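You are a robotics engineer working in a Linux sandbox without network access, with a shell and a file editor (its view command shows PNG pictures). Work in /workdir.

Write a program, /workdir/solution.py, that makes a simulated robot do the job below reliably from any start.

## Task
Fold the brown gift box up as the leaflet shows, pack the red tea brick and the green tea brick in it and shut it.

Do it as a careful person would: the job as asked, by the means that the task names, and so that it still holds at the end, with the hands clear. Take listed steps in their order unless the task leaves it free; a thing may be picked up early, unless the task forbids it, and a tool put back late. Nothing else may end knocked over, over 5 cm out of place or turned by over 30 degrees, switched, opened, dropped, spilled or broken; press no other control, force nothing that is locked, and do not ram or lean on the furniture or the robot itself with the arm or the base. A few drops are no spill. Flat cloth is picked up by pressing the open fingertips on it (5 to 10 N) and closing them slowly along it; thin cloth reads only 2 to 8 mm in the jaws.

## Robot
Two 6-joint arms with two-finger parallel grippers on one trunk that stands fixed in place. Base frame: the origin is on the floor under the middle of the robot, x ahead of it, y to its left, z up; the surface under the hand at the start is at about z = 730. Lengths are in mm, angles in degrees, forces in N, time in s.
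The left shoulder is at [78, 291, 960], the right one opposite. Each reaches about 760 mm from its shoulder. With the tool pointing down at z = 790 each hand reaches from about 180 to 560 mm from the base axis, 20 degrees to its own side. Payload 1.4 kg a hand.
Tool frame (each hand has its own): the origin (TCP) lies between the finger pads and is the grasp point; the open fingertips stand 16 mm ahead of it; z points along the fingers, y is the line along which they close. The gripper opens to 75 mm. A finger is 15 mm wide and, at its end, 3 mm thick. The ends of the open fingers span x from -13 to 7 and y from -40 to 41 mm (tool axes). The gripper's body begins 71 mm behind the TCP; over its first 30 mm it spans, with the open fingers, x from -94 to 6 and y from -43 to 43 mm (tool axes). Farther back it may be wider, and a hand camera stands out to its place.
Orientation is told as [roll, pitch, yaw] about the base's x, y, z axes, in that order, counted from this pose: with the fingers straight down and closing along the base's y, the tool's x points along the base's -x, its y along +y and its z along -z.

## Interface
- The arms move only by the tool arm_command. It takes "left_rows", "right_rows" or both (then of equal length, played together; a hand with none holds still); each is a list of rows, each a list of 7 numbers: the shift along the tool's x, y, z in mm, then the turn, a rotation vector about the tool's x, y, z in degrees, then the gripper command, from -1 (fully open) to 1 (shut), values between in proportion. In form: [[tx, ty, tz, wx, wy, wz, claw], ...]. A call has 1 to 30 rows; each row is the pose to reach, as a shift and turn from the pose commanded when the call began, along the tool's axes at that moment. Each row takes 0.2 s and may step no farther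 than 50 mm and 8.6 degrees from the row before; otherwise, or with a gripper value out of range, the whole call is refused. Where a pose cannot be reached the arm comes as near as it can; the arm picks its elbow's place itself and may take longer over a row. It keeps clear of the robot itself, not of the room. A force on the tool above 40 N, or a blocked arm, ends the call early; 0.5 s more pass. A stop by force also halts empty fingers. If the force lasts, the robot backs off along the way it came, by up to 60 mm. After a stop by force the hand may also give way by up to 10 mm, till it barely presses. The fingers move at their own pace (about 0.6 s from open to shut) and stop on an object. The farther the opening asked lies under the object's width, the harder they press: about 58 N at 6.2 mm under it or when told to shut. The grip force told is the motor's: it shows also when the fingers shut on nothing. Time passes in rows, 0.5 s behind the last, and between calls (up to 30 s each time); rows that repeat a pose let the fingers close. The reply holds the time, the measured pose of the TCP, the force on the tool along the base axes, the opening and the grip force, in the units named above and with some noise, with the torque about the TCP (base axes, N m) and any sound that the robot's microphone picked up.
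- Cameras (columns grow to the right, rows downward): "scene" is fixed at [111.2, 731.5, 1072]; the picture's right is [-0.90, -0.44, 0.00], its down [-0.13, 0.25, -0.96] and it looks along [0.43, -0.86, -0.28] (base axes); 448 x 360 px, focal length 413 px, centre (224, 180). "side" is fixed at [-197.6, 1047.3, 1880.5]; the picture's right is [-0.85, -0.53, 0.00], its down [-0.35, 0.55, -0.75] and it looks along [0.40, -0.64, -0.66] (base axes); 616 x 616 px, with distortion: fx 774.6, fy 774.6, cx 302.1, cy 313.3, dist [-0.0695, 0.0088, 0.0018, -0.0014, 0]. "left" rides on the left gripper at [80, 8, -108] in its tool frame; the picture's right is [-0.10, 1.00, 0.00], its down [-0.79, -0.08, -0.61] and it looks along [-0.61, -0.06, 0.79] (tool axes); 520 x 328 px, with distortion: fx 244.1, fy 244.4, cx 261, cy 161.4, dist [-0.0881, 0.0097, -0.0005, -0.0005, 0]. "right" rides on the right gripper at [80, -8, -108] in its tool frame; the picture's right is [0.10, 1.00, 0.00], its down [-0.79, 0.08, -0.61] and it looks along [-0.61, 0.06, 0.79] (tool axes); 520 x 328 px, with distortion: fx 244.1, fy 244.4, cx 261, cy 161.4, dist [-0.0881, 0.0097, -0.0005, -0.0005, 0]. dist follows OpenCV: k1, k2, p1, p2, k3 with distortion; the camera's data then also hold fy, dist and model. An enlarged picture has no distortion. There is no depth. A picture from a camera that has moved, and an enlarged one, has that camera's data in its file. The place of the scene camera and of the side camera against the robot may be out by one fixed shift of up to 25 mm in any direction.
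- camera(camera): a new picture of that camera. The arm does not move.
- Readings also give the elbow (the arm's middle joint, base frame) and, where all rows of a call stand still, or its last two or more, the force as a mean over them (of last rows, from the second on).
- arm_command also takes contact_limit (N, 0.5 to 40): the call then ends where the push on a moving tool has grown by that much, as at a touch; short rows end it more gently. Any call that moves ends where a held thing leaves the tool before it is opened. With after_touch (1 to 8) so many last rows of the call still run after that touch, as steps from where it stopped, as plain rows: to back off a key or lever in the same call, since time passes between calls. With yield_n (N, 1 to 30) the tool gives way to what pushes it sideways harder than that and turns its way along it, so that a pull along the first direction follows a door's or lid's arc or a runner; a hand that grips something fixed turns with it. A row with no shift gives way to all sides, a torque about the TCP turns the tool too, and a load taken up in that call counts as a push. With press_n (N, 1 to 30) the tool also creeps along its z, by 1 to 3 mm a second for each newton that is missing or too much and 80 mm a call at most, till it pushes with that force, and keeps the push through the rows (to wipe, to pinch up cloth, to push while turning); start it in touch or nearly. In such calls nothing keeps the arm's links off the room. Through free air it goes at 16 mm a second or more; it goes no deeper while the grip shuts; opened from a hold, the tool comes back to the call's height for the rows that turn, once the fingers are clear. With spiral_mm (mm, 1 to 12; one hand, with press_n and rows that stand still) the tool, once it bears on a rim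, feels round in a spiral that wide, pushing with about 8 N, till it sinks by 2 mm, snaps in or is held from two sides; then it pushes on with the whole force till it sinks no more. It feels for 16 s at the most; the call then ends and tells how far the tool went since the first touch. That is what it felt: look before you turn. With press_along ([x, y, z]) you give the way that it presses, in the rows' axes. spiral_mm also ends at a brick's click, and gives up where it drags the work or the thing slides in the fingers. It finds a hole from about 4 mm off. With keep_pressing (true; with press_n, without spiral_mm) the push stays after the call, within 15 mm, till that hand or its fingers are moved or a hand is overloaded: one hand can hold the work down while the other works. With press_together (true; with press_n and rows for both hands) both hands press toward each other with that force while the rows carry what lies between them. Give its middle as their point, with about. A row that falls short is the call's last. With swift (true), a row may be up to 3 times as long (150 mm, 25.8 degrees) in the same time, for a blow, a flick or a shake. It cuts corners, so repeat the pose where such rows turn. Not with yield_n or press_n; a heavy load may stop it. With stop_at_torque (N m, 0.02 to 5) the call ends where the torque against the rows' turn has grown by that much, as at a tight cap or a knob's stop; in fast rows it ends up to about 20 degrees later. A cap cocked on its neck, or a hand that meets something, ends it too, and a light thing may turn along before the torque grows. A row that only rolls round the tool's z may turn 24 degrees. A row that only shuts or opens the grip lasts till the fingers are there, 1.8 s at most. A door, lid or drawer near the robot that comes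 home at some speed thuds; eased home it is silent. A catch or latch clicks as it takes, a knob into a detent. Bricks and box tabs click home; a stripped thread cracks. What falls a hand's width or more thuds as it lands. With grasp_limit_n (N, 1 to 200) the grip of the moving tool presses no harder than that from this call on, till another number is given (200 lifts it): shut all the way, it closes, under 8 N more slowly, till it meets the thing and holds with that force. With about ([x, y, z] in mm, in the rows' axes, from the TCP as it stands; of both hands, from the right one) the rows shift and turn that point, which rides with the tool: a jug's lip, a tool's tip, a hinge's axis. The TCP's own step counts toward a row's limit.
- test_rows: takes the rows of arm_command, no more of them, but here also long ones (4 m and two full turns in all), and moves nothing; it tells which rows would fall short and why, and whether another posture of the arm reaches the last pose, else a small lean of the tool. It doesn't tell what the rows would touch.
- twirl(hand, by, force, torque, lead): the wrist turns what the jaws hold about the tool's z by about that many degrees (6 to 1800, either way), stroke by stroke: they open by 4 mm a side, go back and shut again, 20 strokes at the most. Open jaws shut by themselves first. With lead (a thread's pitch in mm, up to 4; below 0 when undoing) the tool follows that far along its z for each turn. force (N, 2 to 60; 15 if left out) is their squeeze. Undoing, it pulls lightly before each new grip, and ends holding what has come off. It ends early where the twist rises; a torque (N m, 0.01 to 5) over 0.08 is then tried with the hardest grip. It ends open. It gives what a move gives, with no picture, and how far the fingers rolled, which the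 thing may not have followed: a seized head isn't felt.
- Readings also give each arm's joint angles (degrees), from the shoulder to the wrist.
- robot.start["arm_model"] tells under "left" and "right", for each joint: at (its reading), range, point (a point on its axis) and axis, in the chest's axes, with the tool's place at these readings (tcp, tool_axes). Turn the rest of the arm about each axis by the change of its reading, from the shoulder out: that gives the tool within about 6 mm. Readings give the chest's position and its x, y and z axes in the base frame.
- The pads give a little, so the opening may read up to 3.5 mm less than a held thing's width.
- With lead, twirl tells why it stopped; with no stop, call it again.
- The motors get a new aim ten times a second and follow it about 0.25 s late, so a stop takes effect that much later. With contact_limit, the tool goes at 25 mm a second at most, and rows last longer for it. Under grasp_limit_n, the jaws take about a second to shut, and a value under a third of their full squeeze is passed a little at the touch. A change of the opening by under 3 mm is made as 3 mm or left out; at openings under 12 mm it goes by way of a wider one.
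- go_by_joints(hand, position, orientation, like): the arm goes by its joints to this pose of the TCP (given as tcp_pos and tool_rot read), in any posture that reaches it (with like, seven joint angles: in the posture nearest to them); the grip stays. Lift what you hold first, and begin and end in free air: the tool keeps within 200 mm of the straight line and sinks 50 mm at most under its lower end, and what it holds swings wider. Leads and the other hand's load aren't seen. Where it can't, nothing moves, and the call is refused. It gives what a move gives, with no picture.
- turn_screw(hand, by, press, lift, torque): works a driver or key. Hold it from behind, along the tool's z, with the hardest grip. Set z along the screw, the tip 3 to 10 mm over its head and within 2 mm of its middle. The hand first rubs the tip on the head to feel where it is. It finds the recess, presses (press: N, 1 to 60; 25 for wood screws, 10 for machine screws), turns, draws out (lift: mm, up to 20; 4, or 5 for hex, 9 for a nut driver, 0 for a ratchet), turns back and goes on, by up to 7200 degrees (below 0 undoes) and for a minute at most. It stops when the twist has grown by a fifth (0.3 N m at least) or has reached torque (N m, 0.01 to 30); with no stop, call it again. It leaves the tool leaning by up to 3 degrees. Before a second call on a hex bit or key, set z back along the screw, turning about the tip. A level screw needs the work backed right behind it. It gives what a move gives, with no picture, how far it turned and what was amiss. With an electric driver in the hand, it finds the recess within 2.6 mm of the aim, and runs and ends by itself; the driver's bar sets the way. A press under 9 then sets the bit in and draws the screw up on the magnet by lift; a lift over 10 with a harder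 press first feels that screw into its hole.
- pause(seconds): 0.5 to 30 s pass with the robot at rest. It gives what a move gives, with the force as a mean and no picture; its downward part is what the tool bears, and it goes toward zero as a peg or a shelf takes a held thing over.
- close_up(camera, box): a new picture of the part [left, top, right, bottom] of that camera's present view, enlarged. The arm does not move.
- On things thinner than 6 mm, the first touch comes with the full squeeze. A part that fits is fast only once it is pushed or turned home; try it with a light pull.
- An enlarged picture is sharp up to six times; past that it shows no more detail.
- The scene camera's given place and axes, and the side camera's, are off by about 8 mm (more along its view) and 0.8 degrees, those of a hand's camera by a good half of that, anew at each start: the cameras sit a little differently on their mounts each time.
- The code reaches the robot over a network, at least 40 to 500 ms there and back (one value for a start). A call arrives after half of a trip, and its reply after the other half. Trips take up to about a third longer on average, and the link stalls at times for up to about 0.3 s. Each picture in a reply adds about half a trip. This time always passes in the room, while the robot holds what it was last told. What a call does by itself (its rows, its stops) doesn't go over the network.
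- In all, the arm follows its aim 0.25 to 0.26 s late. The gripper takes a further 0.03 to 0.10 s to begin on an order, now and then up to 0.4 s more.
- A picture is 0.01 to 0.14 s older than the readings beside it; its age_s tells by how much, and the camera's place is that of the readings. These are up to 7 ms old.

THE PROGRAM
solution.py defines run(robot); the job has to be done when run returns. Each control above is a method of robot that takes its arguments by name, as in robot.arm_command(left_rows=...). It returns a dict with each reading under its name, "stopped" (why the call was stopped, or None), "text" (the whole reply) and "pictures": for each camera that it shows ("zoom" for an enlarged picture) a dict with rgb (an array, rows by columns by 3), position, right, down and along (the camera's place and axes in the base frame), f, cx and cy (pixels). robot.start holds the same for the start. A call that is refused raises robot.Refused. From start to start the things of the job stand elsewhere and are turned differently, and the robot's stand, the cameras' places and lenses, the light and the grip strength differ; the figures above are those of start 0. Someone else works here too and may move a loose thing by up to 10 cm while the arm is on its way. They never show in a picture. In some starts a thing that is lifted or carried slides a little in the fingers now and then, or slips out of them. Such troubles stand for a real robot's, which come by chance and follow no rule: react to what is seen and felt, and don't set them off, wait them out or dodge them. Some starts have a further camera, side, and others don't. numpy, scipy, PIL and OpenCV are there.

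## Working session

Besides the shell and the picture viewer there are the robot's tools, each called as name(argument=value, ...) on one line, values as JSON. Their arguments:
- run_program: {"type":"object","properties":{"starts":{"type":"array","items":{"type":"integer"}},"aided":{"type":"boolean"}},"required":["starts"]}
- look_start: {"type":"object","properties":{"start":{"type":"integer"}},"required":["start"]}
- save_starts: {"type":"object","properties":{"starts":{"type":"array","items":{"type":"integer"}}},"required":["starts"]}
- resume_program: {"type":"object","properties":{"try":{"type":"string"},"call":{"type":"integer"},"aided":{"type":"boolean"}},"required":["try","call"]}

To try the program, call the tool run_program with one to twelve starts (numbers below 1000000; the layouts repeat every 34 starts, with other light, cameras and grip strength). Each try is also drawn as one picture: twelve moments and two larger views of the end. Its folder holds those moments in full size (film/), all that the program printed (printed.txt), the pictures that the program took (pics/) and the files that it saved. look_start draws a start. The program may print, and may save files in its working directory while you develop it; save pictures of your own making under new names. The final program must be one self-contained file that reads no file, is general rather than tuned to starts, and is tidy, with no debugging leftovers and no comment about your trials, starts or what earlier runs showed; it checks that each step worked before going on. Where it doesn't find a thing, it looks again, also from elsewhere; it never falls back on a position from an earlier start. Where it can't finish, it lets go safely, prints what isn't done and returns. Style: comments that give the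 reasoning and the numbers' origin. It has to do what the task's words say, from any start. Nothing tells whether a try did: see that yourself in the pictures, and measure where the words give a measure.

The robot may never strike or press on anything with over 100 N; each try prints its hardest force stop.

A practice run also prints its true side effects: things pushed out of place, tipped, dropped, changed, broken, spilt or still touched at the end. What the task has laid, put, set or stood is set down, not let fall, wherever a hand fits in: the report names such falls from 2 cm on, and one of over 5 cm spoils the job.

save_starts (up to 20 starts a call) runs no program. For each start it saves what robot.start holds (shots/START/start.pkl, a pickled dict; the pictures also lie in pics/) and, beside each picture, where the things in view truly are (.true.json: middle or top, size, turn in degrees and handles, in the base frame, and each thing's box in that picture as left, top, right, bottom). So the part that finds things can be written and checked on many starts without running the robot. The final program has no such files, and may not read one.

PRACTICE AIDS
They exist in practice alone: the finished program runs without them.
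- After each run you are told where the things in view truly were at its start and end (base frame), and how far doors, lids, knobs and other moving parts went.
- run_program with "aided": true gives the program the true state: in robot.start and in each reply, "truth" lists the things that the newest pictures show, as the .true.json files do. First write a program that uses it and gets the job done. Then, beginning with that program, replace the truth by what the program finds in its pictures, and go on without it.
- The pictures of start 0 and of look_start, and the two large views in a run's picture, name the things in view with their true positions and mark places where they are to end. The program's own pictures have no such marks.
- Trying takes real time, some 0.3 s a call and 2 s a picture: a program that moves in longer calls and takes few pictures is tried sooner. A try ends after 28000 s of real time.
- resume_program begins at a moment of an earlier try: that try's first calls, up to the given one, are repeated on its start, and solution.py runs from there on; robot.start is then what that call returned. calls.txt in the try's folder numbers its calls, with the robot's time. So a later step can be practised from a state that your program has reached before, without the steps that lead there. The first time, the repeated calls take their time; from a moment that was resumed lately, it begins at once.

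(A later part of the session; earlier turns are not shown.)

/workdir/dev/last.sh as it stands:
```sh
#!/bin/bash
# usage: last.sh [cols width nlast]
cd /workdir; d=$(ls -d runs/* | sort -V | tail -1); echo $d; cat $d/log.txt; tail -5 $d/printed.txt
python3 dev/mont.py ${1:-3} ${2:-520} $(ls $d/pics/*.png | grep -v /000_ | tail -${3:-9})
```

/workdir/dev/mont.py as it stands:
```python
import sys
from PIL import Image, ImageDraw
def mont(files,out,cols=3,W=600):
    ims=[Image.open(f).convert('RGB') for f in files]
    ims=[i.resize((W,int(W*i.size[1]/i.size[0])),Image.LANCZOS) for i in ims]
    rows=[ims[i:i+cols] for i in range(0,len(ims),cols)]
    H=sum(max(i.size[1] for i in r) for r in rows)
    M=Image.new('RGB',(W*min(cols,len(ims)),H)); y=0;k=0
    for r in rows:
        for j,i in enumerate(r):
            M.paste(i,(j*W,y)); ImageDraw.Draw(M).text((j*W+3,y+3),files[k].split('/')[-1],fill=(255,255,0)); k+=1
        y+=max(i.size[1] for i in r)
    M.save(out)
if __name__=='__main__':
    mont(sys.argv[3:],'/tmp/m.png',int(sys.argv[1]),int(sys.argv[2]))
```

```bash
/workdir/dev/last.sh 5 390 22 | cut -c1-100 | head -20; ls /workdir/runs
```

```text
runs/008_start21
  # ['left hand out of reach, approached as far as the arm can: row 12 (row 12: joint 4 at its e']
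0 t=17.4 l:[364.   99.6 907.3] e[-38.8 108.2  12.8] F[-0.7  0.3  0.1] box[396.0, -9.0, 731.0] y-87.0
1 t=21.6 l:[356.   98.9 877.5] e[-40.  107.9  11.5] F[ 2.  -0.6 -0.4] box[396.0, -9.0, 731.0] y-87.0
2 t=25.8 l:[317.1 188.5 813.5] e[-34.2 109.7   7.5] F[ 1.3 -0.8 -0.5] box[396.0, -9.0, 731.0] y-87.0
3 t=30.1 l:[319.4 195.1 813.5] e[-31.6 109.6   9. ] F[-0.2  0.2  0.7] box[396.0, -9.0, 731.0] y-87.0
4 t=34.9 l:[322.2 179.3 813.2] e[-29.5 107.3   8.7] F[-1.1  0.7  0.3] box[396.0, -9.0, 731.0] y-87.0
5 t=39.5 l:[327.9  12.  818.2] e[-32.9 113.   12.2] F[-0.9  0.9 -0. ] box[396.0, -9.0, 731.0] y-87.0
6 t=43.7 l:[391.7 100.  839.2] e[-37.5 107.3  14.7] F[ 1.2 -0.8 -0.5] box[396.0, -9.0, 731.0] y-87.0
7 t=48.5 l:[362.8  99.8 839.7] e[-33.2 108.8  13.7] F[-0.3  0.3  0.7] box[396.0, -9.0, 731.0] y-87.0
8 t=53.1 l:[359.9 100.  837.8] e[-36.1 109.   11.8] F[-0.2  0.5 -0.2] box[396.0, -9.0, 731.0] y-87.0
9 t=57.3 l:[362.6  91.5 837.1] e[-33.8 107.3  12.6] F[-1.4  1.8  0.1] box[396.0, -9.0, 731.0] y-87.0
10 t=62.2 l:[360.1 108.4 836. ] e[-35.5 110.6  11.5] F[ 1.4 -0.9 -0.5] box[396.0, -9.0, 731.0] y-87.
11 t=68.8 l:[362.7  97.5 840.9] e[-33.3 106.5  14.9] F[-1.6  0.7  0.1] box[396.0, -9.0, 731.0] y-87.
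12 t=73.2 l:[281.9  95.4 808.8] e[-29.7 108.8   3.8] F[-1.1  1.1  0.4] box[396.0, -9.0, 731.0] y-87.
13 t=78.4 l:[510.3 161.8 847.7] e[-32.4 103.   31.7] F[-2.8  0.7 -0.3] box[396.0, -9.0, 731.0] y-87.
14 t=83.2 l:[502.1 170.6 841.4] e[-35.5 107.3  26.9] F[ 2.1 -0.6  0. ] box[396.0, -9.0, 731.0] y-87.
15 t=88.0 l:[358.   97.2 878.1] e[-38.  106.2  12.1] F[ 0.3  0.2 -0.4] box[396.0, -9.0, 731.0] y-87.
  # ['right hand out of reach, approached as far as the arm can: row 12 (row 12: joint 4 at its ']
0 t=107.0 r:[ 363.2 -113.6  907.7] e[ -39.6 -105.    13.2] F[-2.5 -1.  -0.2] box[396.0, -9.0, 731.0]
003_start0
004_start0
005_start0
006_start0
007_start0
008_start0
008_start21
008_start3
```

View /tmp/m.png

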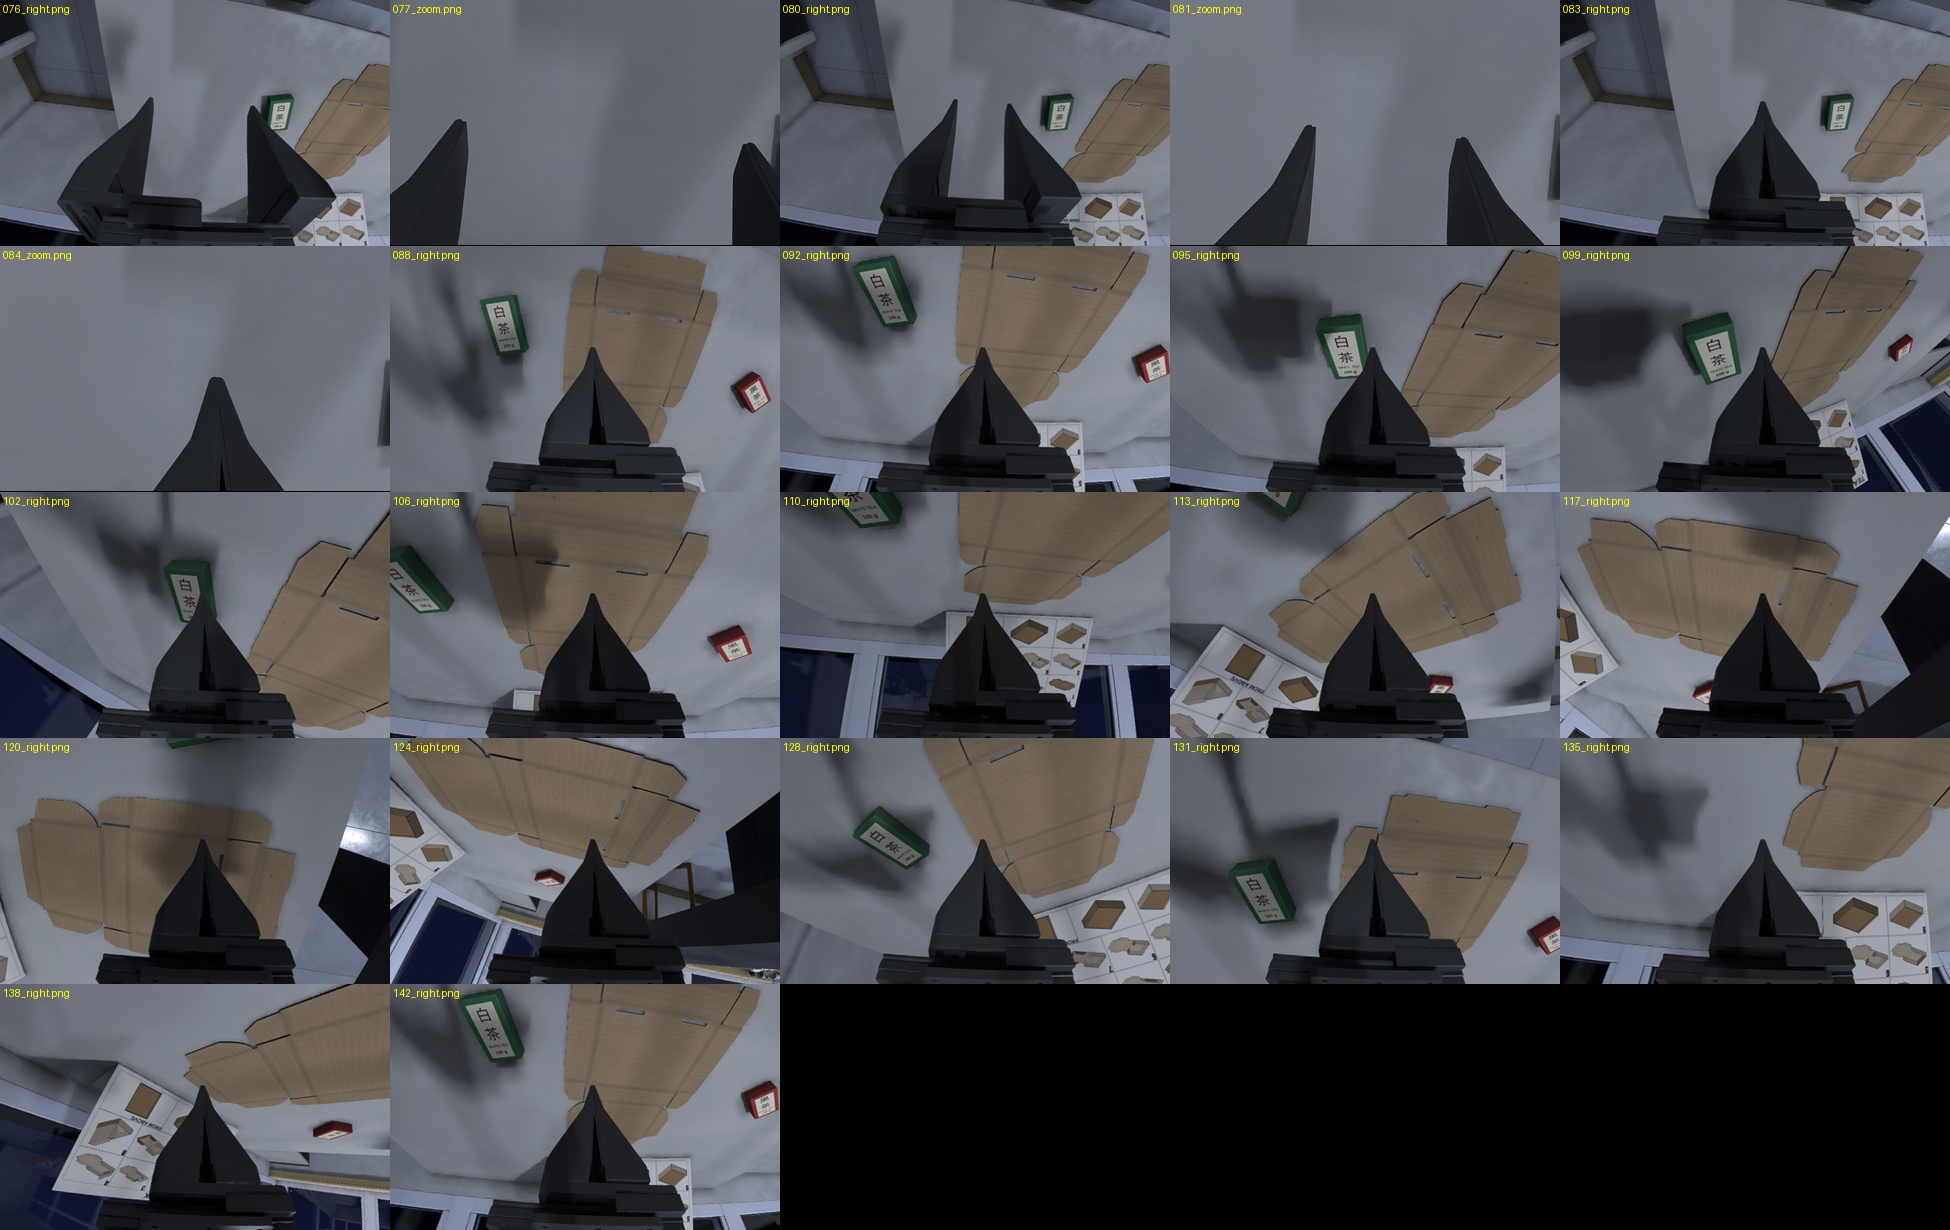

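```bash
cd /workdir; ls -l --time-style=full-iso runs/008_*/log.txt runs/008_*/solution.py runs/008_*/pics/000_left.png| cut -c30-; grep '#' runs/008_start0/log.txt; cat > dev/vis0.py <<'E'
import numpy as np, cv2
from scipy.spatial.transform import Rotation as Rot
from scipy.ndimage import map_coordinates
np.set_printoptions(precision=2,suppress=True,linewidth=200)
R0=np.diag([-1.,1,-1])
def rpy(r,p,y): return Rot.from_euler('xyz',[r,p,y],degrees=True).as_matrix()@R0
def T(R=np.eye(3),p=(0,0,0)):
    M=np.eye(4); M[:3,:3]=R; M[:3,3]=p; return M
def expm(x): return T(Rot.from_rotvec(x[3:]).as_matrix(),x[:3])
def logm(M): return np.r_[M[:3,3],Rot.from_matrix(M[:3,:3]).as_rotvec()]
inv=np.linalg.inv
def ap(M,P): return P@M[:3,:3].T+M[:3,3]
def cam_T(k):
    return T(Rot.from_matrix(np.c_[k['right'],k['down'],k['along']]).as_matrix(),k['position'])
def proj(k,P):
    z=np.maximum(P[...,2],1e-3); x=P[...,0]/z; y=P[...,1]/z
    if 'dist' in k:
        k1,k2,p1,p2,k3=k['dist']; r=x*x+y*y; s=1+r*(k1+r*(k2+r*k3))
        x,y=x*s+2*p1*x*y+p2*(r+2*x*x),y*s+p1*(r+2*y*y)+2*p2*x*y
    return np.stack([k['cx']+k['f']*x-.5,k['cy']+k.get('fy',k['f'])*y-.5],-1)
HALF=[(-149.7,0),(-149.7,27.5),(-152.7,29.5),(-152.7,61),(-149.7,63),(-149.7,76.5),(-106,79.3),(-106,84.5),(-113.3,84.5),(-113.3,109.5),(-94,119),(-63.5,119),(-63.5,120.8),(63.5,120.8),(63.5,119),(89,119),(109.5,109.5),(109.5,84.5),(106,84.5),(106,78),(112,78),(114,86),(118,91.5),(131,101),(146,108.3),(210,108.3),(221,78.5),(228.5,78),(228.5,72),(259,61),(259,0)]
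def outline(step=4):
    P=[];N=[];I=[]
    for sg in(1,-1):
        for i,(a,b) in enumerate(zip(HALF,HALF[1:])):
            a=np.array(a);b=np.array(b);L=np.linalg.norm(b-a)
            if L<8 : continue
            d=(b-a)/L; n=np.array([-d[1],d[0]])
            for t in np.linspace(2,L-2,max(2,int(L/step))):
                p=a+d*t; P.append([p[0],p[1]*sg,2.8]); N.append([n[0],n[1]*sg,0]); I.append(i)
    return np.array(P),np.array(N),np.array(I)
def brown(k):
    im=k['rgb'].astype('f4')
    return im
def fit(k,Tcb,P,N,mask,ranges=(20,10,5,3,3),prior=None):
    im=k['rgb'].astype('f4'); H,W=im.shape[:2]
    f=cv2.GaussianBlur(im[...,0]-im[...,2],(0,0),.7); lum=cv2.GaussianBlur(im.mean(2),(0,0),.7)
    for rg in ranges:
        C=ap(Tcb,P); u=proj(k,C); d=proj(k,ap(Tcb,P+N*.1))-u
        t=proj(k,ap(Tcb,P+np.cross(N,[0,0,1.])*.1))-u; n=np.c_[t[:,1],-t[:,0]]; n/=np.linalg.norm(n,axis=1)[:,None]; n*=np.sign((n*d).sum(1))[:,None]
        s=np.arange(-rg-3,rg+3.01,.5)
        S=u[:,None]+s[None,:,None]*n[:,None]
        ok=(C[:,2]>30)&(np.hypot(C[:,0],C[:,1])<1.6*C[:,2])&(S.min(1)>1).all(1)&(S[...,0].max(1)<W-2)&(S[...,1].max(1)<H-2)
        ok&=map_coordinates(mask,[S[...,1],S[...,0]],order=0).max(1)==0
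        F=map_coordinates(f,[S[...,1],S[...,0]],order=1)
        G=(F[:,:-4]-F[:,4:]); sg=s[2:-2]
        j=G[:,1:-1].argmax(1)+1; r=np.arange(len(j)); a,b,c=G[r,j-1],G[r,j],G[r,j+1]
        off=sg[j]+.5*np.clip(.5*(a-c)/np.minimum(a-2*b+c,-1e-6),-1,1)
        ok&=(b>5)&(np.abs(off)<rg+.5)
        tgt=u+off[:,None]*n
        for it in range(5):
            res=lambda M:((proj(k,ap(M,P[ok]))-tgt[ok])*n[ok]).sum(1)
            r0=res(Tcb); e=np.r_[[.01]*3,[1e-4]*3]
            J=np.stack([(res(expm(np.eye(6)[i]*e[i])@Tcb)-r0)/e[i] for i in range(6)],1)
            w=1/(1+(r0/(rg/4))**2)
            A=J.T@(J*w[:,None])+np.diag([1e-3]*3+[30]*3)
            Tcb=expm(-np.linalg.solve(A,J.T@(w*r0)))@Tcb
    r0=res(Tcb)
    return Tcb,dict(ok=ok,res=r0,tgt=tgt,A=A,scale=(d*n).sum(1)[ok]*10)
def finger_mask(k):
    m=np.zeros(k['rgb'].shape[:2],'u1')
    cv2.fillPoly(m,[np.array([(260,122),(278,122),(345,215),(360,262),(410,275),(410,328),(110,328),(110,275),(180,262),(190,215)])+[(0 if k['h']=='right' else -18),0]],1)
    return m
def fk(m,q):
    M=np.eye(4); out=[]
    for i in range(7):
        if i!=2:
            a=np.array(m['axis'][i]); a/=np.linalg.norm(a); p=np.array(m['point'][i]); R=Rot.from_rotvec(a*np.radians(q[i]-m['at'][i])).as_matrix()
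            M=M@T(R,p-R@p)
    return M@T(Rot.from_matrix(np.array(m['tool_axes']).T).as_matrix(),m['tcp'])
def box_pose(truth):
    loc={'box':(0,0),'right side':(0,-101.2),'left side':(0,101.2),'front wall':(-86.2,0),'back wall':(86.2,0),'wall top':(-109,0),'inner wall':(-131.6,0),'lid':(167.2,0),'right front ear':(-87.3,-100.9),'left front ear':(-87.3,100.9),'right back ear':(85.5,-100.9),'left back ear':(85.5,100.9),'right lid wing':(169.7,-91.5),'left lid wing':(169.7,91.5),'lid flap':(243.3,0)}
    a=np.array([loc[k] for k in loc if k in truth])@[1,1j]; b=np.array([truth[k]['centre'][:2] for k in loc if k in truth])@[1,1j]
    r=((b-b.mean())*np.conj(a-a.mean())).sum(); r/=abs(r); o=b.mean()-r*a.mean()
    return T(Rot.from_rotvec([0,0,np.angle(r)]).as_matrix(),[o.real,o.imag,730])
E
cat > /tmp/c.py <<'E'
import sys,pickle; sys.path.insert(0,'/workdir/dev')
from vis0 import *
P,N,I=outline()
acc={};data=[]
for s in (0,3,21):
    D=pickle.load(open(f'/workdir/runs/008_start{s}/cal.pkl','rb')); Tb=box_pose(D['truth']); ims=[]
    for o in D['out']:
        if o['zoom'] or o['r']['time']<1 : continue
        h=o['h']; k=dict(o['pic'],h=h); r=o['r']
        if r[h+'_gripper_width']>5: continue
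        Tt=T(rpy(*r[h+'_tool_rot']),r[h+'_tcp_pos']); Tf=T(p=r['chest position'])@fk(D['model'][h],r[h+'_joint angles'])
        Tc=cam_T(k); Tcb,inf=fit(k,inv(Tc)@Tb,P,N,finger_mask(k),(30,20,10,5,3,3))
        Ttrue=Tb@inv(Tcb)@inv(Tc)@Tt
        e=np.r_[Ttrue[:3,3]-Tt[:3,3],Rot.from_matrix(Ttrue[:3,:3]@Tt[:3,:3].T).as_rotvec(degrees=True)]
        if s==0: print(h[0],np.array(r[h+'_tool_rot']).round(),inf['ok'].sum(),f"{np.median(abs(inf['res'])):.2f}",'err',e.round(1),'fk',(Tf[:3,3]-Tt[:3,3]).round(1))
        for i,rr,sc in zip(I[inf['ok']],inf['res'],inf['scale']):
            if abs(rr)<1.5: acc.setdefault(i,[]).append(-rr/sc)
        data.append(dict(s=s,h=h,q=r[h+'_joint angles'],Tt=Tt,Tc=Tc,Tb=Tb,Tcb=Tcb,A=inf['A'],n=inf['ok'].sum(),res=np.median(abs(inf['res'])),model=D['model'][h],chest=r['chest position'],F=r[h+'_ft_force'],cmd=o['cmd']))
pickle.dump(data,open('/tmp/caldata.pkl','wb'))
for i in sorted(acc): print(HALF[i],HALF[i+1],len(acc[i]),f'{np.median(acc[i]):.2f}')
E
python3 /tmp/c.py
```

```text
46 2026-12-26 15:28:52.268498517 +0000 runs/008_start0/log.txt
82 1970-01-01 00:00:00.000000000 +0000 runs/008_start0/pics/000_left.png
31 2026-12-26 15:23:18.963421897 +0000 runs/008_start0/solution.py
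76 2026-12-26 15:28:41.828525357 +0000 runs/008_start21/log.txt
17 1970-01-01 00:00:00.000000000 +0000 runs/008_start21/pics/000_left.png
31 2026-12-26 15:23:23.233201334 +0000 runs/008_start21/solution.py
44 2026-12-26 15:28:51.620498546 +0000 runs/008_start3/log.txt
84 1970-01-01 00:00:00.000000000 +0000 runs/008_start3/pics/000_left.png
31 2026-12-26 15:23:23.415731267 +0000 runs/008_start3/solution.py
  # ['left hand out of reach, approached as far as the arm can: row 11 (row 11: joint 4 at its e']
  # ['right hand out of reach, approached as far as the arm can: row 13 (row 13: joint 4 at its ']
l [0. 0. 0.] 244 0.11 err [ 6.6  1.  -2.1 -0.6  1.4  3.4] fk [ 0.4 -0.4  0.3]
l [-0. 19. -1.] 153 0.13 err [ 8.3  4.  -1.1  3.1  1.5  2.6] fk [-0.1  0.  -0.1]
l [-0. -5. -1.] 133 0.08 err [ 4.8  7.6 -2.5  1.8  1.7  3.4] fk [-0.2 -0.2  0.2]
l [ 0. -5. -0.] 97 0.10 err [5.7 6.8 0.2 1.4 2.  3.1] fk [-0.1 -0.3 -0. ]
l [-25.  -5.  -0.] 134 0.10 err [ 6.4  1.4 -4.7  0.   3.2  2.9] fk [ 0.4 -0.2  0.2]
l [24. -6. -1.] 63 0.28 err [-20.4  24.7   1.2 -10.2 -19.9   4.4] fk [ 0.3 -0.4  0.1]
l [ 0. -6. -1.] 144 0.11 err [ 8.  12.2 -4.5  1.8  1.3  3.4] fk [ 0.3 -0.5  0. ]
l [ -0. -30.  -1.] 137 0.12 err [ 5.1  8.3 -4.2  0.2  1.8  3. ] fk [ 0.2 -0.6  0.5]
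l [  4.  -4. -45.] 183 0.10 err [ 6.8  6.2 -3.9  1.4  1.3  3.5] fk [ 0.1 -0.  -0.2]
l [  5.   0. -90.] 233 0.12 err [ 3.2  4.8 -5.7  1.2  1.2  3.4] fk [-0.2  0.1 -0.2]
l [  6.  24. -88.] 212 0.15 err [ 5.9  6.  -5.6  1.1 -0.6  3. ] fk [-0.5 -0.4  0.1]
l [  6. -24. -93.] 170 0.11 err [ 1.2  0.9 -4.5  1.1  2.7  3.1] fk [-0.4 -0.1  0.1]
l [-3. -4. 29.] 136 0.07 err [ 3.8 10.  -3.9  1.   1.9  3. ] fk [ 0.6 -0.2 -0.1]
l [ 0. 14. -0.] 123 0.19 err [ 7.7  9.6 -3.4  2.4  1.1  3.3] fk [ 0.2 -0.5  0.3]
l [-0. -6. -0.] 104 0.08 err [ 5.4  5.4 -3.5  0.5  2.2  3.1] fk [ 0.2 -0.3  0.4]
l [  4. -28. -47.] 130 0.09 err [ 4.1 -0.6 -5.4 -0.3  2.8  2.9] fk [ 0.  -0.3 -0.3]
l [-0. -5. -1.] 132 0.09 err [ 5.   7.8 -3.4  1.5  1.7  3.3] fk [ 0.2 -0.6  0.8]
r [ 0.  0. -0.] 203 0.09 err [4.4 0.5 2.4 0.9 1.1 0.2] fk [ 0.2 -0.1  0.2]
r [ 0. 17. -0.] 173 0.10 err [ 5.7 -3.3  2.9 -0.6  1.2  0.3] fk [0.3 0.  0. ]
r [ 0. -7. -0.] 129 0.09 err [ 4.4 -5.8  0.3 -0.5  1.7  0.3] fk [0.2 0.1 0.1]
r [-0. -7. -1.] 125 0.14 err [ 3.6 -4.8  2.5 -0.5  1.7  0.3] fk [ 0.4 -0.3  0.3]
r [24. -7. -1.] 164 0.09 err [ 3.8 -1.6 -0.8 -0.1  1.3  0.2] fk [ 0.  -0.3  0. ]
r [-24.  -7.  -0.] 56 0.09 err [-1.  -2.8 -3.8  0.8 -2.6 -1.4] fk [-0.  -0.4  0.4]
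r [-0. -8. -0.] 136 0.14 err [ 4.3 -6.8  0.7 -1.1  1.3  0.3] fk [ 0.3 -0.6 -0.2]
r [  1. -31.  -1.] 132 0.11 err [ 1.4 -4.5  0.4 -0.9  1.7  0.5] fk [ 0.2 -0.4  0.3]
r [-6. -6. 44.] 210 0.10 err [ 4.8 -4.7  1.4 -1.1  1.5  0. ] fk [-0.1 -0.3  0.2]
r [-7.  0. 88.] 221 0.11 err [ 3.6 -3.3 -0.3 -1.1  1.4  0. ] fk [-0.2 -0.3  0.2]
r [-8. 24. 86.] 180 0.12 err [ 5.3 -2.2 -0.  -0.7  1.1 -0.1] fk [0.  0.2 0.4]
r [ -8. -24.  92.] 244 0.11 err [ 2.8 -2.2 -0.3 -1.2  1.3  0.2] fk [-0.  -0.2  0.1]
r [  4.  -6. -30.] 144 0.11 err [ 0.7 -4.8  2.5 -0.5  1.6  0.4] fk [ 0.3 -0.2  0.1]
r [ 0. 12. -1.] 127 0.14 err [ 5.2 -4.3  4.2 -1.   0.9  0.1] fk [ 0.3 -0.4  0.3]
r [ 1. -8. -2.] 120 0.07 err [ 1.7 -3.4 -0.1 -0.   1.7  0.2] fk [ 0.2 -0.3  0.8]
r [ -6. -29.  46.] 138 0.09 err [ 1.3 -0.7 -1.4 -0.8  1.7  0.3] fk [-0.1 -0.4 -0.1]
r [ 0. -7. -0.] 128 0.11 err [ 3.8 -5.9 -1.  -0.3  1.7  0.4] fk [-0.2 -0.1  0.2]
(-149.7, 0) (-149.7, 27.5) 439 0.01
(-152.7, 29.5) (-152.7, 61) 508 -0.01
(-149.7, 63) (-149.7, 76.5) 219 -0.07
(-149.7, 76.5) (-106, 79.3) 890 0.08
(-113.3, 84.5) (-113.3, 109.5) 603 0.21
(-113.3, 109.5) (-94, 119) 510 -0.28
(-94, 119) (-63.5, 119) 796 0.06
(-63.5, 120.8) (63.5, 120.8) 3995 0.03
(63.5, 119) (89, 119) 787 -0.11
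(89, 119) (109.5, 109.5) 634 -0.17
(109.5, 109.5) (109.5, 84.5) 778 0.05
(112, 78) (114, 86) 264 -0.25
(118, 91.5) (131, 101) 506 -0.19
(131, 101) (146, 108.3) 505 -0.02
(146, 108.3) (210, 108.3) 1927 0.02
(210, 108.3) (221, 78.5) 755 0.08
(228.5, 72) (259, 61) 698 -0.05
(259, 61) (259, 0) 1285 0.04
```

```bash
cd /workdir; cat > /tmp/c2.py <<'E'
import sys,pickle; sys.path.insert(0,'/workdir/dev')
from vis0 import *
from scipy.optimize import least_squares
data=pickle.load(open('/tmp/caldata.pkl','rb'))
J6=[0,1,3,4,5,6]
def frames(m,q):
    M=np.eye(4); out=[]
    for i in J6:
        a=np.array(m['axis'][i]); a/=np.linalg.norm(a); p=np.array(m['point'][i]); R=Rot.from_rotvec(a*np.radians(q[i]-m['at'][i])).as_matrix()
        out.append((M[:3,:3]@a,ap(M,p))); M=M@T(R,p-R@p)
    return out,M@T(Rot.from_matrix(np.array(m['tool_axes']).T).as_matrix(),m['tcp'])
def grav(m,q):
    fr,Tt=frames(m,q); pts=[p for a,p in fr]
    masses=[(1,1.47,(pts[1]+pts[2])/2),(2,.98,(pts[2]+pts[3])/2),(3,.47,(pts[3]+pts[4])/2),(4,.4,pts[5]),(5,.7,ap(Tt,np.array([-44,0,-100.])))]
    return np.array([sum(a@np.cross((c-p)/1000,[0,0,-9.81*w]) for j,w,c in masses if j>=i) for i,(a,p) in enumerate(fr)])
for d in data: d['g']=grav(d['model'],d['q'])
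def model(d,x,c):
    q=np.array(d['q'],float); q2=q.copy(); q2[J6]+=x[:6]+c[:6]*d['g']+c[6:12]*np.tanh(d['g']/.1)
    ch=T(p=d['chest']); E=ch@fk(d['model'],q2)@inv(ch@fk(d['model'],q))
    return E@d['Tc']@expm(np.r_[x[6:9],np.radians(x[9:12])])
good=[d for d in data if d['n']>90 and d['res']<.2]
keys=sorted({(d['s'],d['h']) for d in good})
def resid(z,comp,raw=False):
    out=[]; c=z[-12:]*comp
    for d in good:
        x=z[:72].reshape(6,12)[keys.index((d['s'],d['h']))]; bx=z[72:81].reshape(3,3)[[0,3,21].index(d['s'])]
        Tc=model(d,x,c); Tb=d['Tb']@expm(np.r_[bx[:2],0,0,0,np.radians(bx[2])])
        e=logm(inv(Tc)@Tb@inv(d['Tcb']))
        if raw:
            tip=ap(inv(d['Tc'])@d['Tt'],np.array([0,0,16.])); Tm=Tb@inv(d['Tcb'])
            out.append(np.r_[ap(Tm,tip)-ap(Tc,tip),Rot.from_matrix(Tm[:3,:3]@Tc[:3,:3].T).as_rotvec(degrees=True)]); continue
        C=inv(d['A'])*1.**2+np.diag([.3**2]*3+[.002**2]*3)
        out.append(np.linalg.solve(np.linalg.cholesky(C),e))
    if raw: return np.array(out)
    return np.r_[np.ravel(out),(z[:72].reshape(6,12)/([2]*6+[5]*3+[.5]*3)).ravel(),z[72:81]/([.3,.3,.15]*3),z[-12:]/1]
for comp in (np.zeros(12),np.r_[np.ones(6),np.zeros(6)],np.ones(12)):
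    r=least_squares(resid,np.zeros(93),args=(comp,),loss='soft_l1',max_nfev=8)
    e=resid(r.x,comp,True); print('cost',r.cost,'rms',e.std(0)); print(r.x[:72].reshape(6,12)); print(r.x[72:81],r.x[-12:])
print(np.array([d['g'] for d in good[:8]]))
E
time python3 /tmp/c2.py
```

```text
cost 821.568256593357 rms [2.15 2.34 1.92 0.45 0.35 0.22]
[[-0.85  1.56 -0.98  1.35  0.08  0.95  0.34  1.42  1.19 -0.19  1.14 -0.86]
 [-0.41  0.66 -1.02  1.77 -0.1  -0.74 -0.62  1.3   0.56  0.16 -0.08  0.43]
 [ 0.41 -1.37  0.77 -1.16  0.1  -1.28  0.49  0.3  -0.34 -0.72 -0.44 -0.13]
 [ 0.15  0.76 -0.87  1.81  1.86  0.27  0.27  0.58  0.3   0.15  0.6   0.09]
 [ 0.23  0.4  -0.88  1.56  1.96 -0.3  -0.08  0.8   0.14  0.13 -0.54  0.13]
 [ 0.78 -1.03  1.49 -3.36 -0.72 -2.42 -1.2  -1.13 -0.33 -0.72 -1.11 -0.53]]
[-1.93 -0.07 -0.18 -0.22 -0.91 -0.73  0.27  1.22  0.66] [0. 0. 0. 0. 0. 0. 0. 0. 0. 0. 0. 0.]
cost 835.146562227759 rms [1.97 2.51 1.96 0.45 0.31 0.35]
[[-0.87  1.2  -0.84  1.38  0.15  1.09  0.22  1.22  1.23 -0.12  1.1  -0.76]
 [-0.44  0.37 -0.87  1.71 -0.15 -0.83 -0.65  1.17  0.61  0.16 -0.13  0.37]
 [ 0.44 -1.54  0.96 -1.36  0.07 -1.31  0.52  0.13 -0.38 -0.81 -0.4  -0.16]
 [ 0.14  0.44 -0.72  1.78  1.88  0.31  0.33  0.4   0.28  0.12  0.59  0.01]
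 [ 0.42  0.05 -0.68  1.44  2.3  -0.49 -0.05  0.52  0.12  0.23 -0.46  0.32]
 [ 0.66 -1.29  1.37 -3.18 -0.56 -2.52 -1.08 -1.05 -0.23 -0.55 -0.78 -0.71]]
[-1.79 -0.05 -0.14 -0.14 -0.94 -0.74  0.4   1.13  0.94] [ 0.    0.04 -0.07  0.8   0.02 -0.    0.    0.    0.    0.    0.    0.  ]
cost 787.2305218351128 rms [2.06 2.49 2.   0.46 0.31 0.22]
[[-0.9   1.25 -0.67  1.31  0.17  1.07  0.21  1.08  1.17 -0.13  1.07 -0.75]
 [-0.46  0.44 -0.7   1.65 -0.13 -0.77 -0.59  1.05  0.62  0.17 -0.08  0.36]
 [ 0.39 -1.43  1.   -1.29  0.09 -1.15  0.34 -0.09 -0.42 -0.83 -0.5   0.02]
 [ 0.14  0.54 -0.54  1.69  1.86  0.28  0.3   0.42  0.26  0.09  0.6   0.04]
 [ 0.22  0.11 -0.49  1.36  1.95 -0.29 -0.11  0.47  0.13  0.2  -0.53  0.18]
 [ 0.78 -1.05  1.26 -2.89 -0.32 -2.33 -1.06 -0.96 -0.14 -0.67 -0.69 -0.48]]
[-1.69 -0.06 -0.18 -0.15 -0.89 -0.73  0.31  1.06  0.73] [-0.    0.04 -0.07  0.47  0.04 -0.   -0.   -0.13 -0.14  0.17  0.01 -0.  ]
[[ 0.    4.62  5.14  0.08 -0.    0.  ]
 [ 0.   10.68  4.68 -0.39  0.07  0.  ]
 [ 0.    8.42  5.02  0.21 -0.02 -0.  ]
 [ 0.    6.84  4.22  0.22 -0.02 -0.  ]
 [ 0.    6.72  3.97  0.23  0.24 -0.  ]
 [ 0.    9.37  4.64  0.2  -0.04 -0.  ]
 [ 0.    7.48  4.95  0.77 -0.13 -0.  ]
 [ 0.    8.84  4.78  0.23 -0.03 -0.  ]]
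real	1m45.555s
user	1m47.529s
sys	0m0.108s
```

```bash
cd /workdir; cat > /tmp/c3.py <<'E'
import sys,pickle; sys.path.insert(0,'/workdir/dev')
from vis0 import *
exec(open('/tmp/c2.py').read().split("def model")[0].split("from scipy.optimize import least_squares")[1])
# per-view joint error that explains the pose (mount taken as exact)
for s,h in ((0,'left'),(0,'right'),(21,'left')):
    prev=None
    for d in data:
        if (d['s'],d['h'])!=(s,h): continue
        q=np.array(d['q'])[J6]; dq=q-prev if prev is not None else 0*q; prev=q
        if d['n']<90 or d['res']>.2: continue
        fr,Tt=frames(d['model'],d['q']); tip=Tt[:3,3]
        J=np.array([np.r_[np.cross(a,tip-p)*np.pi/180,a] for a,p in fr]).T
        Ttrue=d['Tb']@inv(d['Tcb'])@inv(d['Tc'])@d['Tt']
        e=np.r_[Ttrue[:3,3]-d['Tt'][:3,3],Rot.from_matrix(Ttrue[:3,:3]@d['Tt'][:3,:3].T).as_rotvec(degrees=True)]
        f=lambda v,fm:' '.join(fm%x for x in v)
        print(f(q,'%4.0f'),'|',f(dq,'%3.0f'),'|',f(np.linalg.solve(J,e),'%5.1f'),'|',f(d['g'][1:5],'%5.2f'))
    print()
E
python3 /tmp/c3.py
```

```text
 -23   -4  115   69   90  -22 |  -0  -0   0   0   0  -0 |  -0.2   3.2  -2.2   0.6  -0.0   3.2 |  4.62  5.14  0.08 -0.00
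  23   45   66   87   83   21 |  46  48 -50  19  -7  43 |  -0.7   3.9  -5.8   4.1   1.6   2.6 | 10.68  4.68 -0.39  0.07
  28   24  100   52   92   26 |   4 -21  34 -35   9   6 |  -1.3   2.3  -2.5   2.6   1.0   2.1 |  8.42  5.02  0.21 -0.02
  15   18  124   33   92   15 | -12  -6  25 -19  -0 -11 |  -1.3   2.4  -3.3   3.2   1.0   1.7 |  6.84  4.22  0.22 -0.02
   1   19  128   28   66    0 | -15   1   4  -5 -26 -15 |  -0.6   3.4  -3.2   1.8   0.2   2.5 |  6.72  3.97  0.23  0.24
  42   34   99   43   94   40 |  13   6 -14  -3 -20  10 |  -2.1   1.7  -1.5   2.1   0.5   1.2 |  9.37  4.64  0.20 -0.04
  31   17  121   15  104   27 | -11 -16  22 -28  10 -14 |  -1.7   1.8  -2.0   2.2  -0.0   1.6 |  7.48  4.95  0.77 -0.13
  32   28  102   44   93  -13 |   2  11 -19  29 -11 -40 |  -1.4   2.7  -3.0   2.3   0.7   2.0 |  8.84  4.78  0.23 -0.03
  37   26  108   43   93  -54 |   4  -3   6  -2   0 -41 |  -1.0   2.5  -2.1   1.5   0.4   2.4 |  8.31  4.63  0.20 -0.03
  45   43   88   63  111  -42 |   8  18 -20  20  18  11 |  -1.3   2.1  -1.8   0.7   0.8   2.1 | 10.09  4.27 -0.28 -0.20
  25   15  123   27   70  -64 | -20 -28  35 -36 -41 -21 |  -0.1   2.3  -2.4   1.9   0.6   3.2 |  6.94  4.70  0.48  0.20
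  25   25  108   42   92   53 |  -0  10 -15  15  22 117 |  -1.7   1.7  -1.6   2.1   0.2   1.2 |  8.26  4.71  0.24 -0.02
  29   33  107   52   83   28 |   4   9  -0  10  -8 -25 |  -2.0   2.1  -2.0   1.9   1.2   1.6 |  8.50  3.83 -0.24  0.07
  13   56   54   65   91   13 | -16  22 -54  13   7 -15 |  -0.9   4.5  -7.5   5.2   0.2   2.2 | 12.34  5.33  0.25 -0.01
  12   33   98   24   78  -31 |  -1 -23  44 -41 -13 -44 |  -0.1   2.9  -4.2   3.3   0.5   2.9 |  9.93  5.31  0.76  0.11
  28   24   99   52   92   27 |  16  -9   2  28  14  58 |  -1.4   2.2  -2.2   2.3   0.7   1.8 |  8.47  5.03  0.23 -0.02

 -23   -3  115   69   90  -23 |  -0  -0   0   0   0  -0 |   0.3   2.0  -2.2   1.6  -0.4   0.1 |  4.64  5.14  0.09  0.00
  31   46   61   87   82   30 |  54  50 -54  18  -8  53 |  -0.7   2.6  -4.6   3.6   0.2  -1.0 | 10.92  4.79 -0.30  0.08
  36   26   95   54   94   36 |   6 -20  34 -33  12   7 |  -1.3   1.5  -2.2   2.3  -0.8  -1.6 |  8.85  5.11  0.24 -0.04
  26   18  123   33   94   27 | -10  -8  28 -21  -0  -9 |  -1.2   1.3  -2.4   2.8  -0.4  -1.5 |  6.95  4.33  0.26 -0.04
  12   14  133   20   68   14 | -14  -3  10 -13 -26 -12 |  -0.5   1.8  -2.2   2.0  -0.3  -0.7 |  6.24  4.13  0.43  0.22
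  49   39   89   48   96   49 |  11   8 -18  -4 -17   7 |  -1.2   0.9  -1.7   2.3  -0.4  -1.4 | 10.24  4.87  0.22 -0.06
  40   20  116   19  109   36 |  -9 -19  27 -29  14 -12 |  -0.9   0.7  -1.7   2.6  -0.9  -1.2 |  7.96  5.05  0.73 -0.18
  40   32   95   47   95   -3 |   1  12 -20  28 -14 -40 |  -1.0   1.6  -2.7   2.9  -0.2  -1.0 |  9.41  4.94  0.26 -0.05
  45   30  100   46   95  -44 |   4  -2   4  -1   0 -41 |  -0.8   1.5  -2.3   2.5  -0.3  -0.8 |  9.04  4.80  0.22 -0.05
  51   51   72   72  110  -34 |   6  21 -28  27  15  10 |  -0.9   1.5  -2.5   1.9  -0.2  -0.9 | 11.07  4.50 -0.32 -0.19
  35   16  121   23   75  -52 | -16 -34  48 -50 -35 -18 |  -0.5   1.4  -2.4   2.9   0.0  -0.8 |  7.27  4.89  0.62  0.15
  34   26  104   43   94   64 |  -2  10 -17  20  19 116 |  -0.9   0.7  -1.7   2.5  -0.6  -1.2 |  8.60  4.84  0.27 -0.04
  38   35  102   52   82   38 |   4   9  -2   9 -11 -25 |  -0.9   1.0  -2.4   2.9   0.4  -1.0 |  8.96  4.08 -0.16  0.08
  20   54   54   64   92   21 | -18  19 -48  12  10 -18 |  -0.6   2.4  -4.4   3.5  -0.6  -0.7 | 12.25  5.38  0.29 -0.02
  20   31   99   21   83  -23 |   0 -23  44 -43  -9 -44 |  -0.1   1.6  -2.8   3.2  -0.0  -0.4 |  9.79  5.42  0.84  0.07
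  36   26   94   54   94   36 |  16  -5  -4  32  11  59 |  -1.4   1.4  -1.7   1.7  -0.9  -1.7 |  8.86  5.13  0.25 -0.04

 -23   -3  115   69   90  -23 |  -0  -0   0   0   0  -0 |   1.3   0.5  -1.4   2.0   1.0  -0.3 |  4.64  5.13  0.08 -0.00
  26   46   62   87   82   27 |  50  49 -53  18  -8  50 |   1.1   3.1  -6.8   4.9   2.5  -0.5 | 10.89  4.76 -0.33  0.08
  32   25   97   53   93   34 |   5 -21  35 -34  11   6 |   0.2   1.1  -2.0   2.1   1.5  -1.6 |  8.69  5.08  0.23 -0.03
  22   17  125   33   93   24 | -10  -8  28 -20  -0 -10 |   0.8   0.3  -2.0   3.0   2.0  -1.0 |  6.75  4.27  0.25 -0.03
   7   15  132   22   67   10 | -15  -2   8 -10 -26 -14 |   0.9   0.1  -1.5   2.3   2.0  -0.8 |  6.27  4.06  0.37  0.23
  45   37   93   46   95   46 |  12   7 -16  -4 -18   8 |   0.2   0.5  -1.0   1.4   2.0  -1.3 |  9.89  4.80  0.21 -0.05
  35   19  118   17  108   34 |  -9 -18  26 -29  13 -12 |   0.6   0.4  -1.0   1.8   1.7  -1.3 |  7.76  5.00  0.74 -0.17
  36   30   98   46   94   -6 |   1  11 -20  28 -14 -40 |   0.3   0.9  -2.0   2.5   1.9  -1.2 |  9.15  4.87  0.25 -0.04
  41   28  103   45   94  -46 |   5  -2   4  -1   0 -40 |   0.1   0.9  -1.7   2.4   1.8  -1.4 |  8.78  4.73  0.21 -0.04
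  48   48   78   69  110  -36 |   7  20 -24  24  16  10 |   0.0   1.0  -2.0   2.0   1.7  -1.3 | 10.72  4.41 -0.31 -0.20
  30   16  122   24   73  -55 | -17 -32  44 -45 -38 -19 |   0.5   0.9  -1.7   2.6   2.1  -1.5 |  7.10  4.82  0.59  0.17
  29   25  105   43   93   61 |  -1  10 -17  20  20 116 |   0.7   0.6  -1.7   1.9   1.8  -1.2 |  8.45  4.80  0.26 -0.03
  34   34  105   51   82   36 |   5   9  -1   8 -10 -25 |   0.6   0.3  -2.1   2.6   2.7  -0.5 |  8.77  3.99 -0.18  0.08
  16   53   56   63   92   18 | -18  19 -48  12   9 -17 |   0.7   1.5  -3.2   2.9   1.3  -1.1 | 12.18  5.35  0.28 -0.02
  15   31   99   22   81  -26 |  -1 -22  43 -41 -11 -44 |   1.0   0.6  -1.3   2.3   2.0  -0.9 |  9.78  5.37  0.81  0.08
  32   25   96   53   93   34 |  17  -6  -3  31  13  59 |   0.9   1.8  -4.0   4.0   2.4  -1.0 |  8.72  5.10  0.25 -0.03
```

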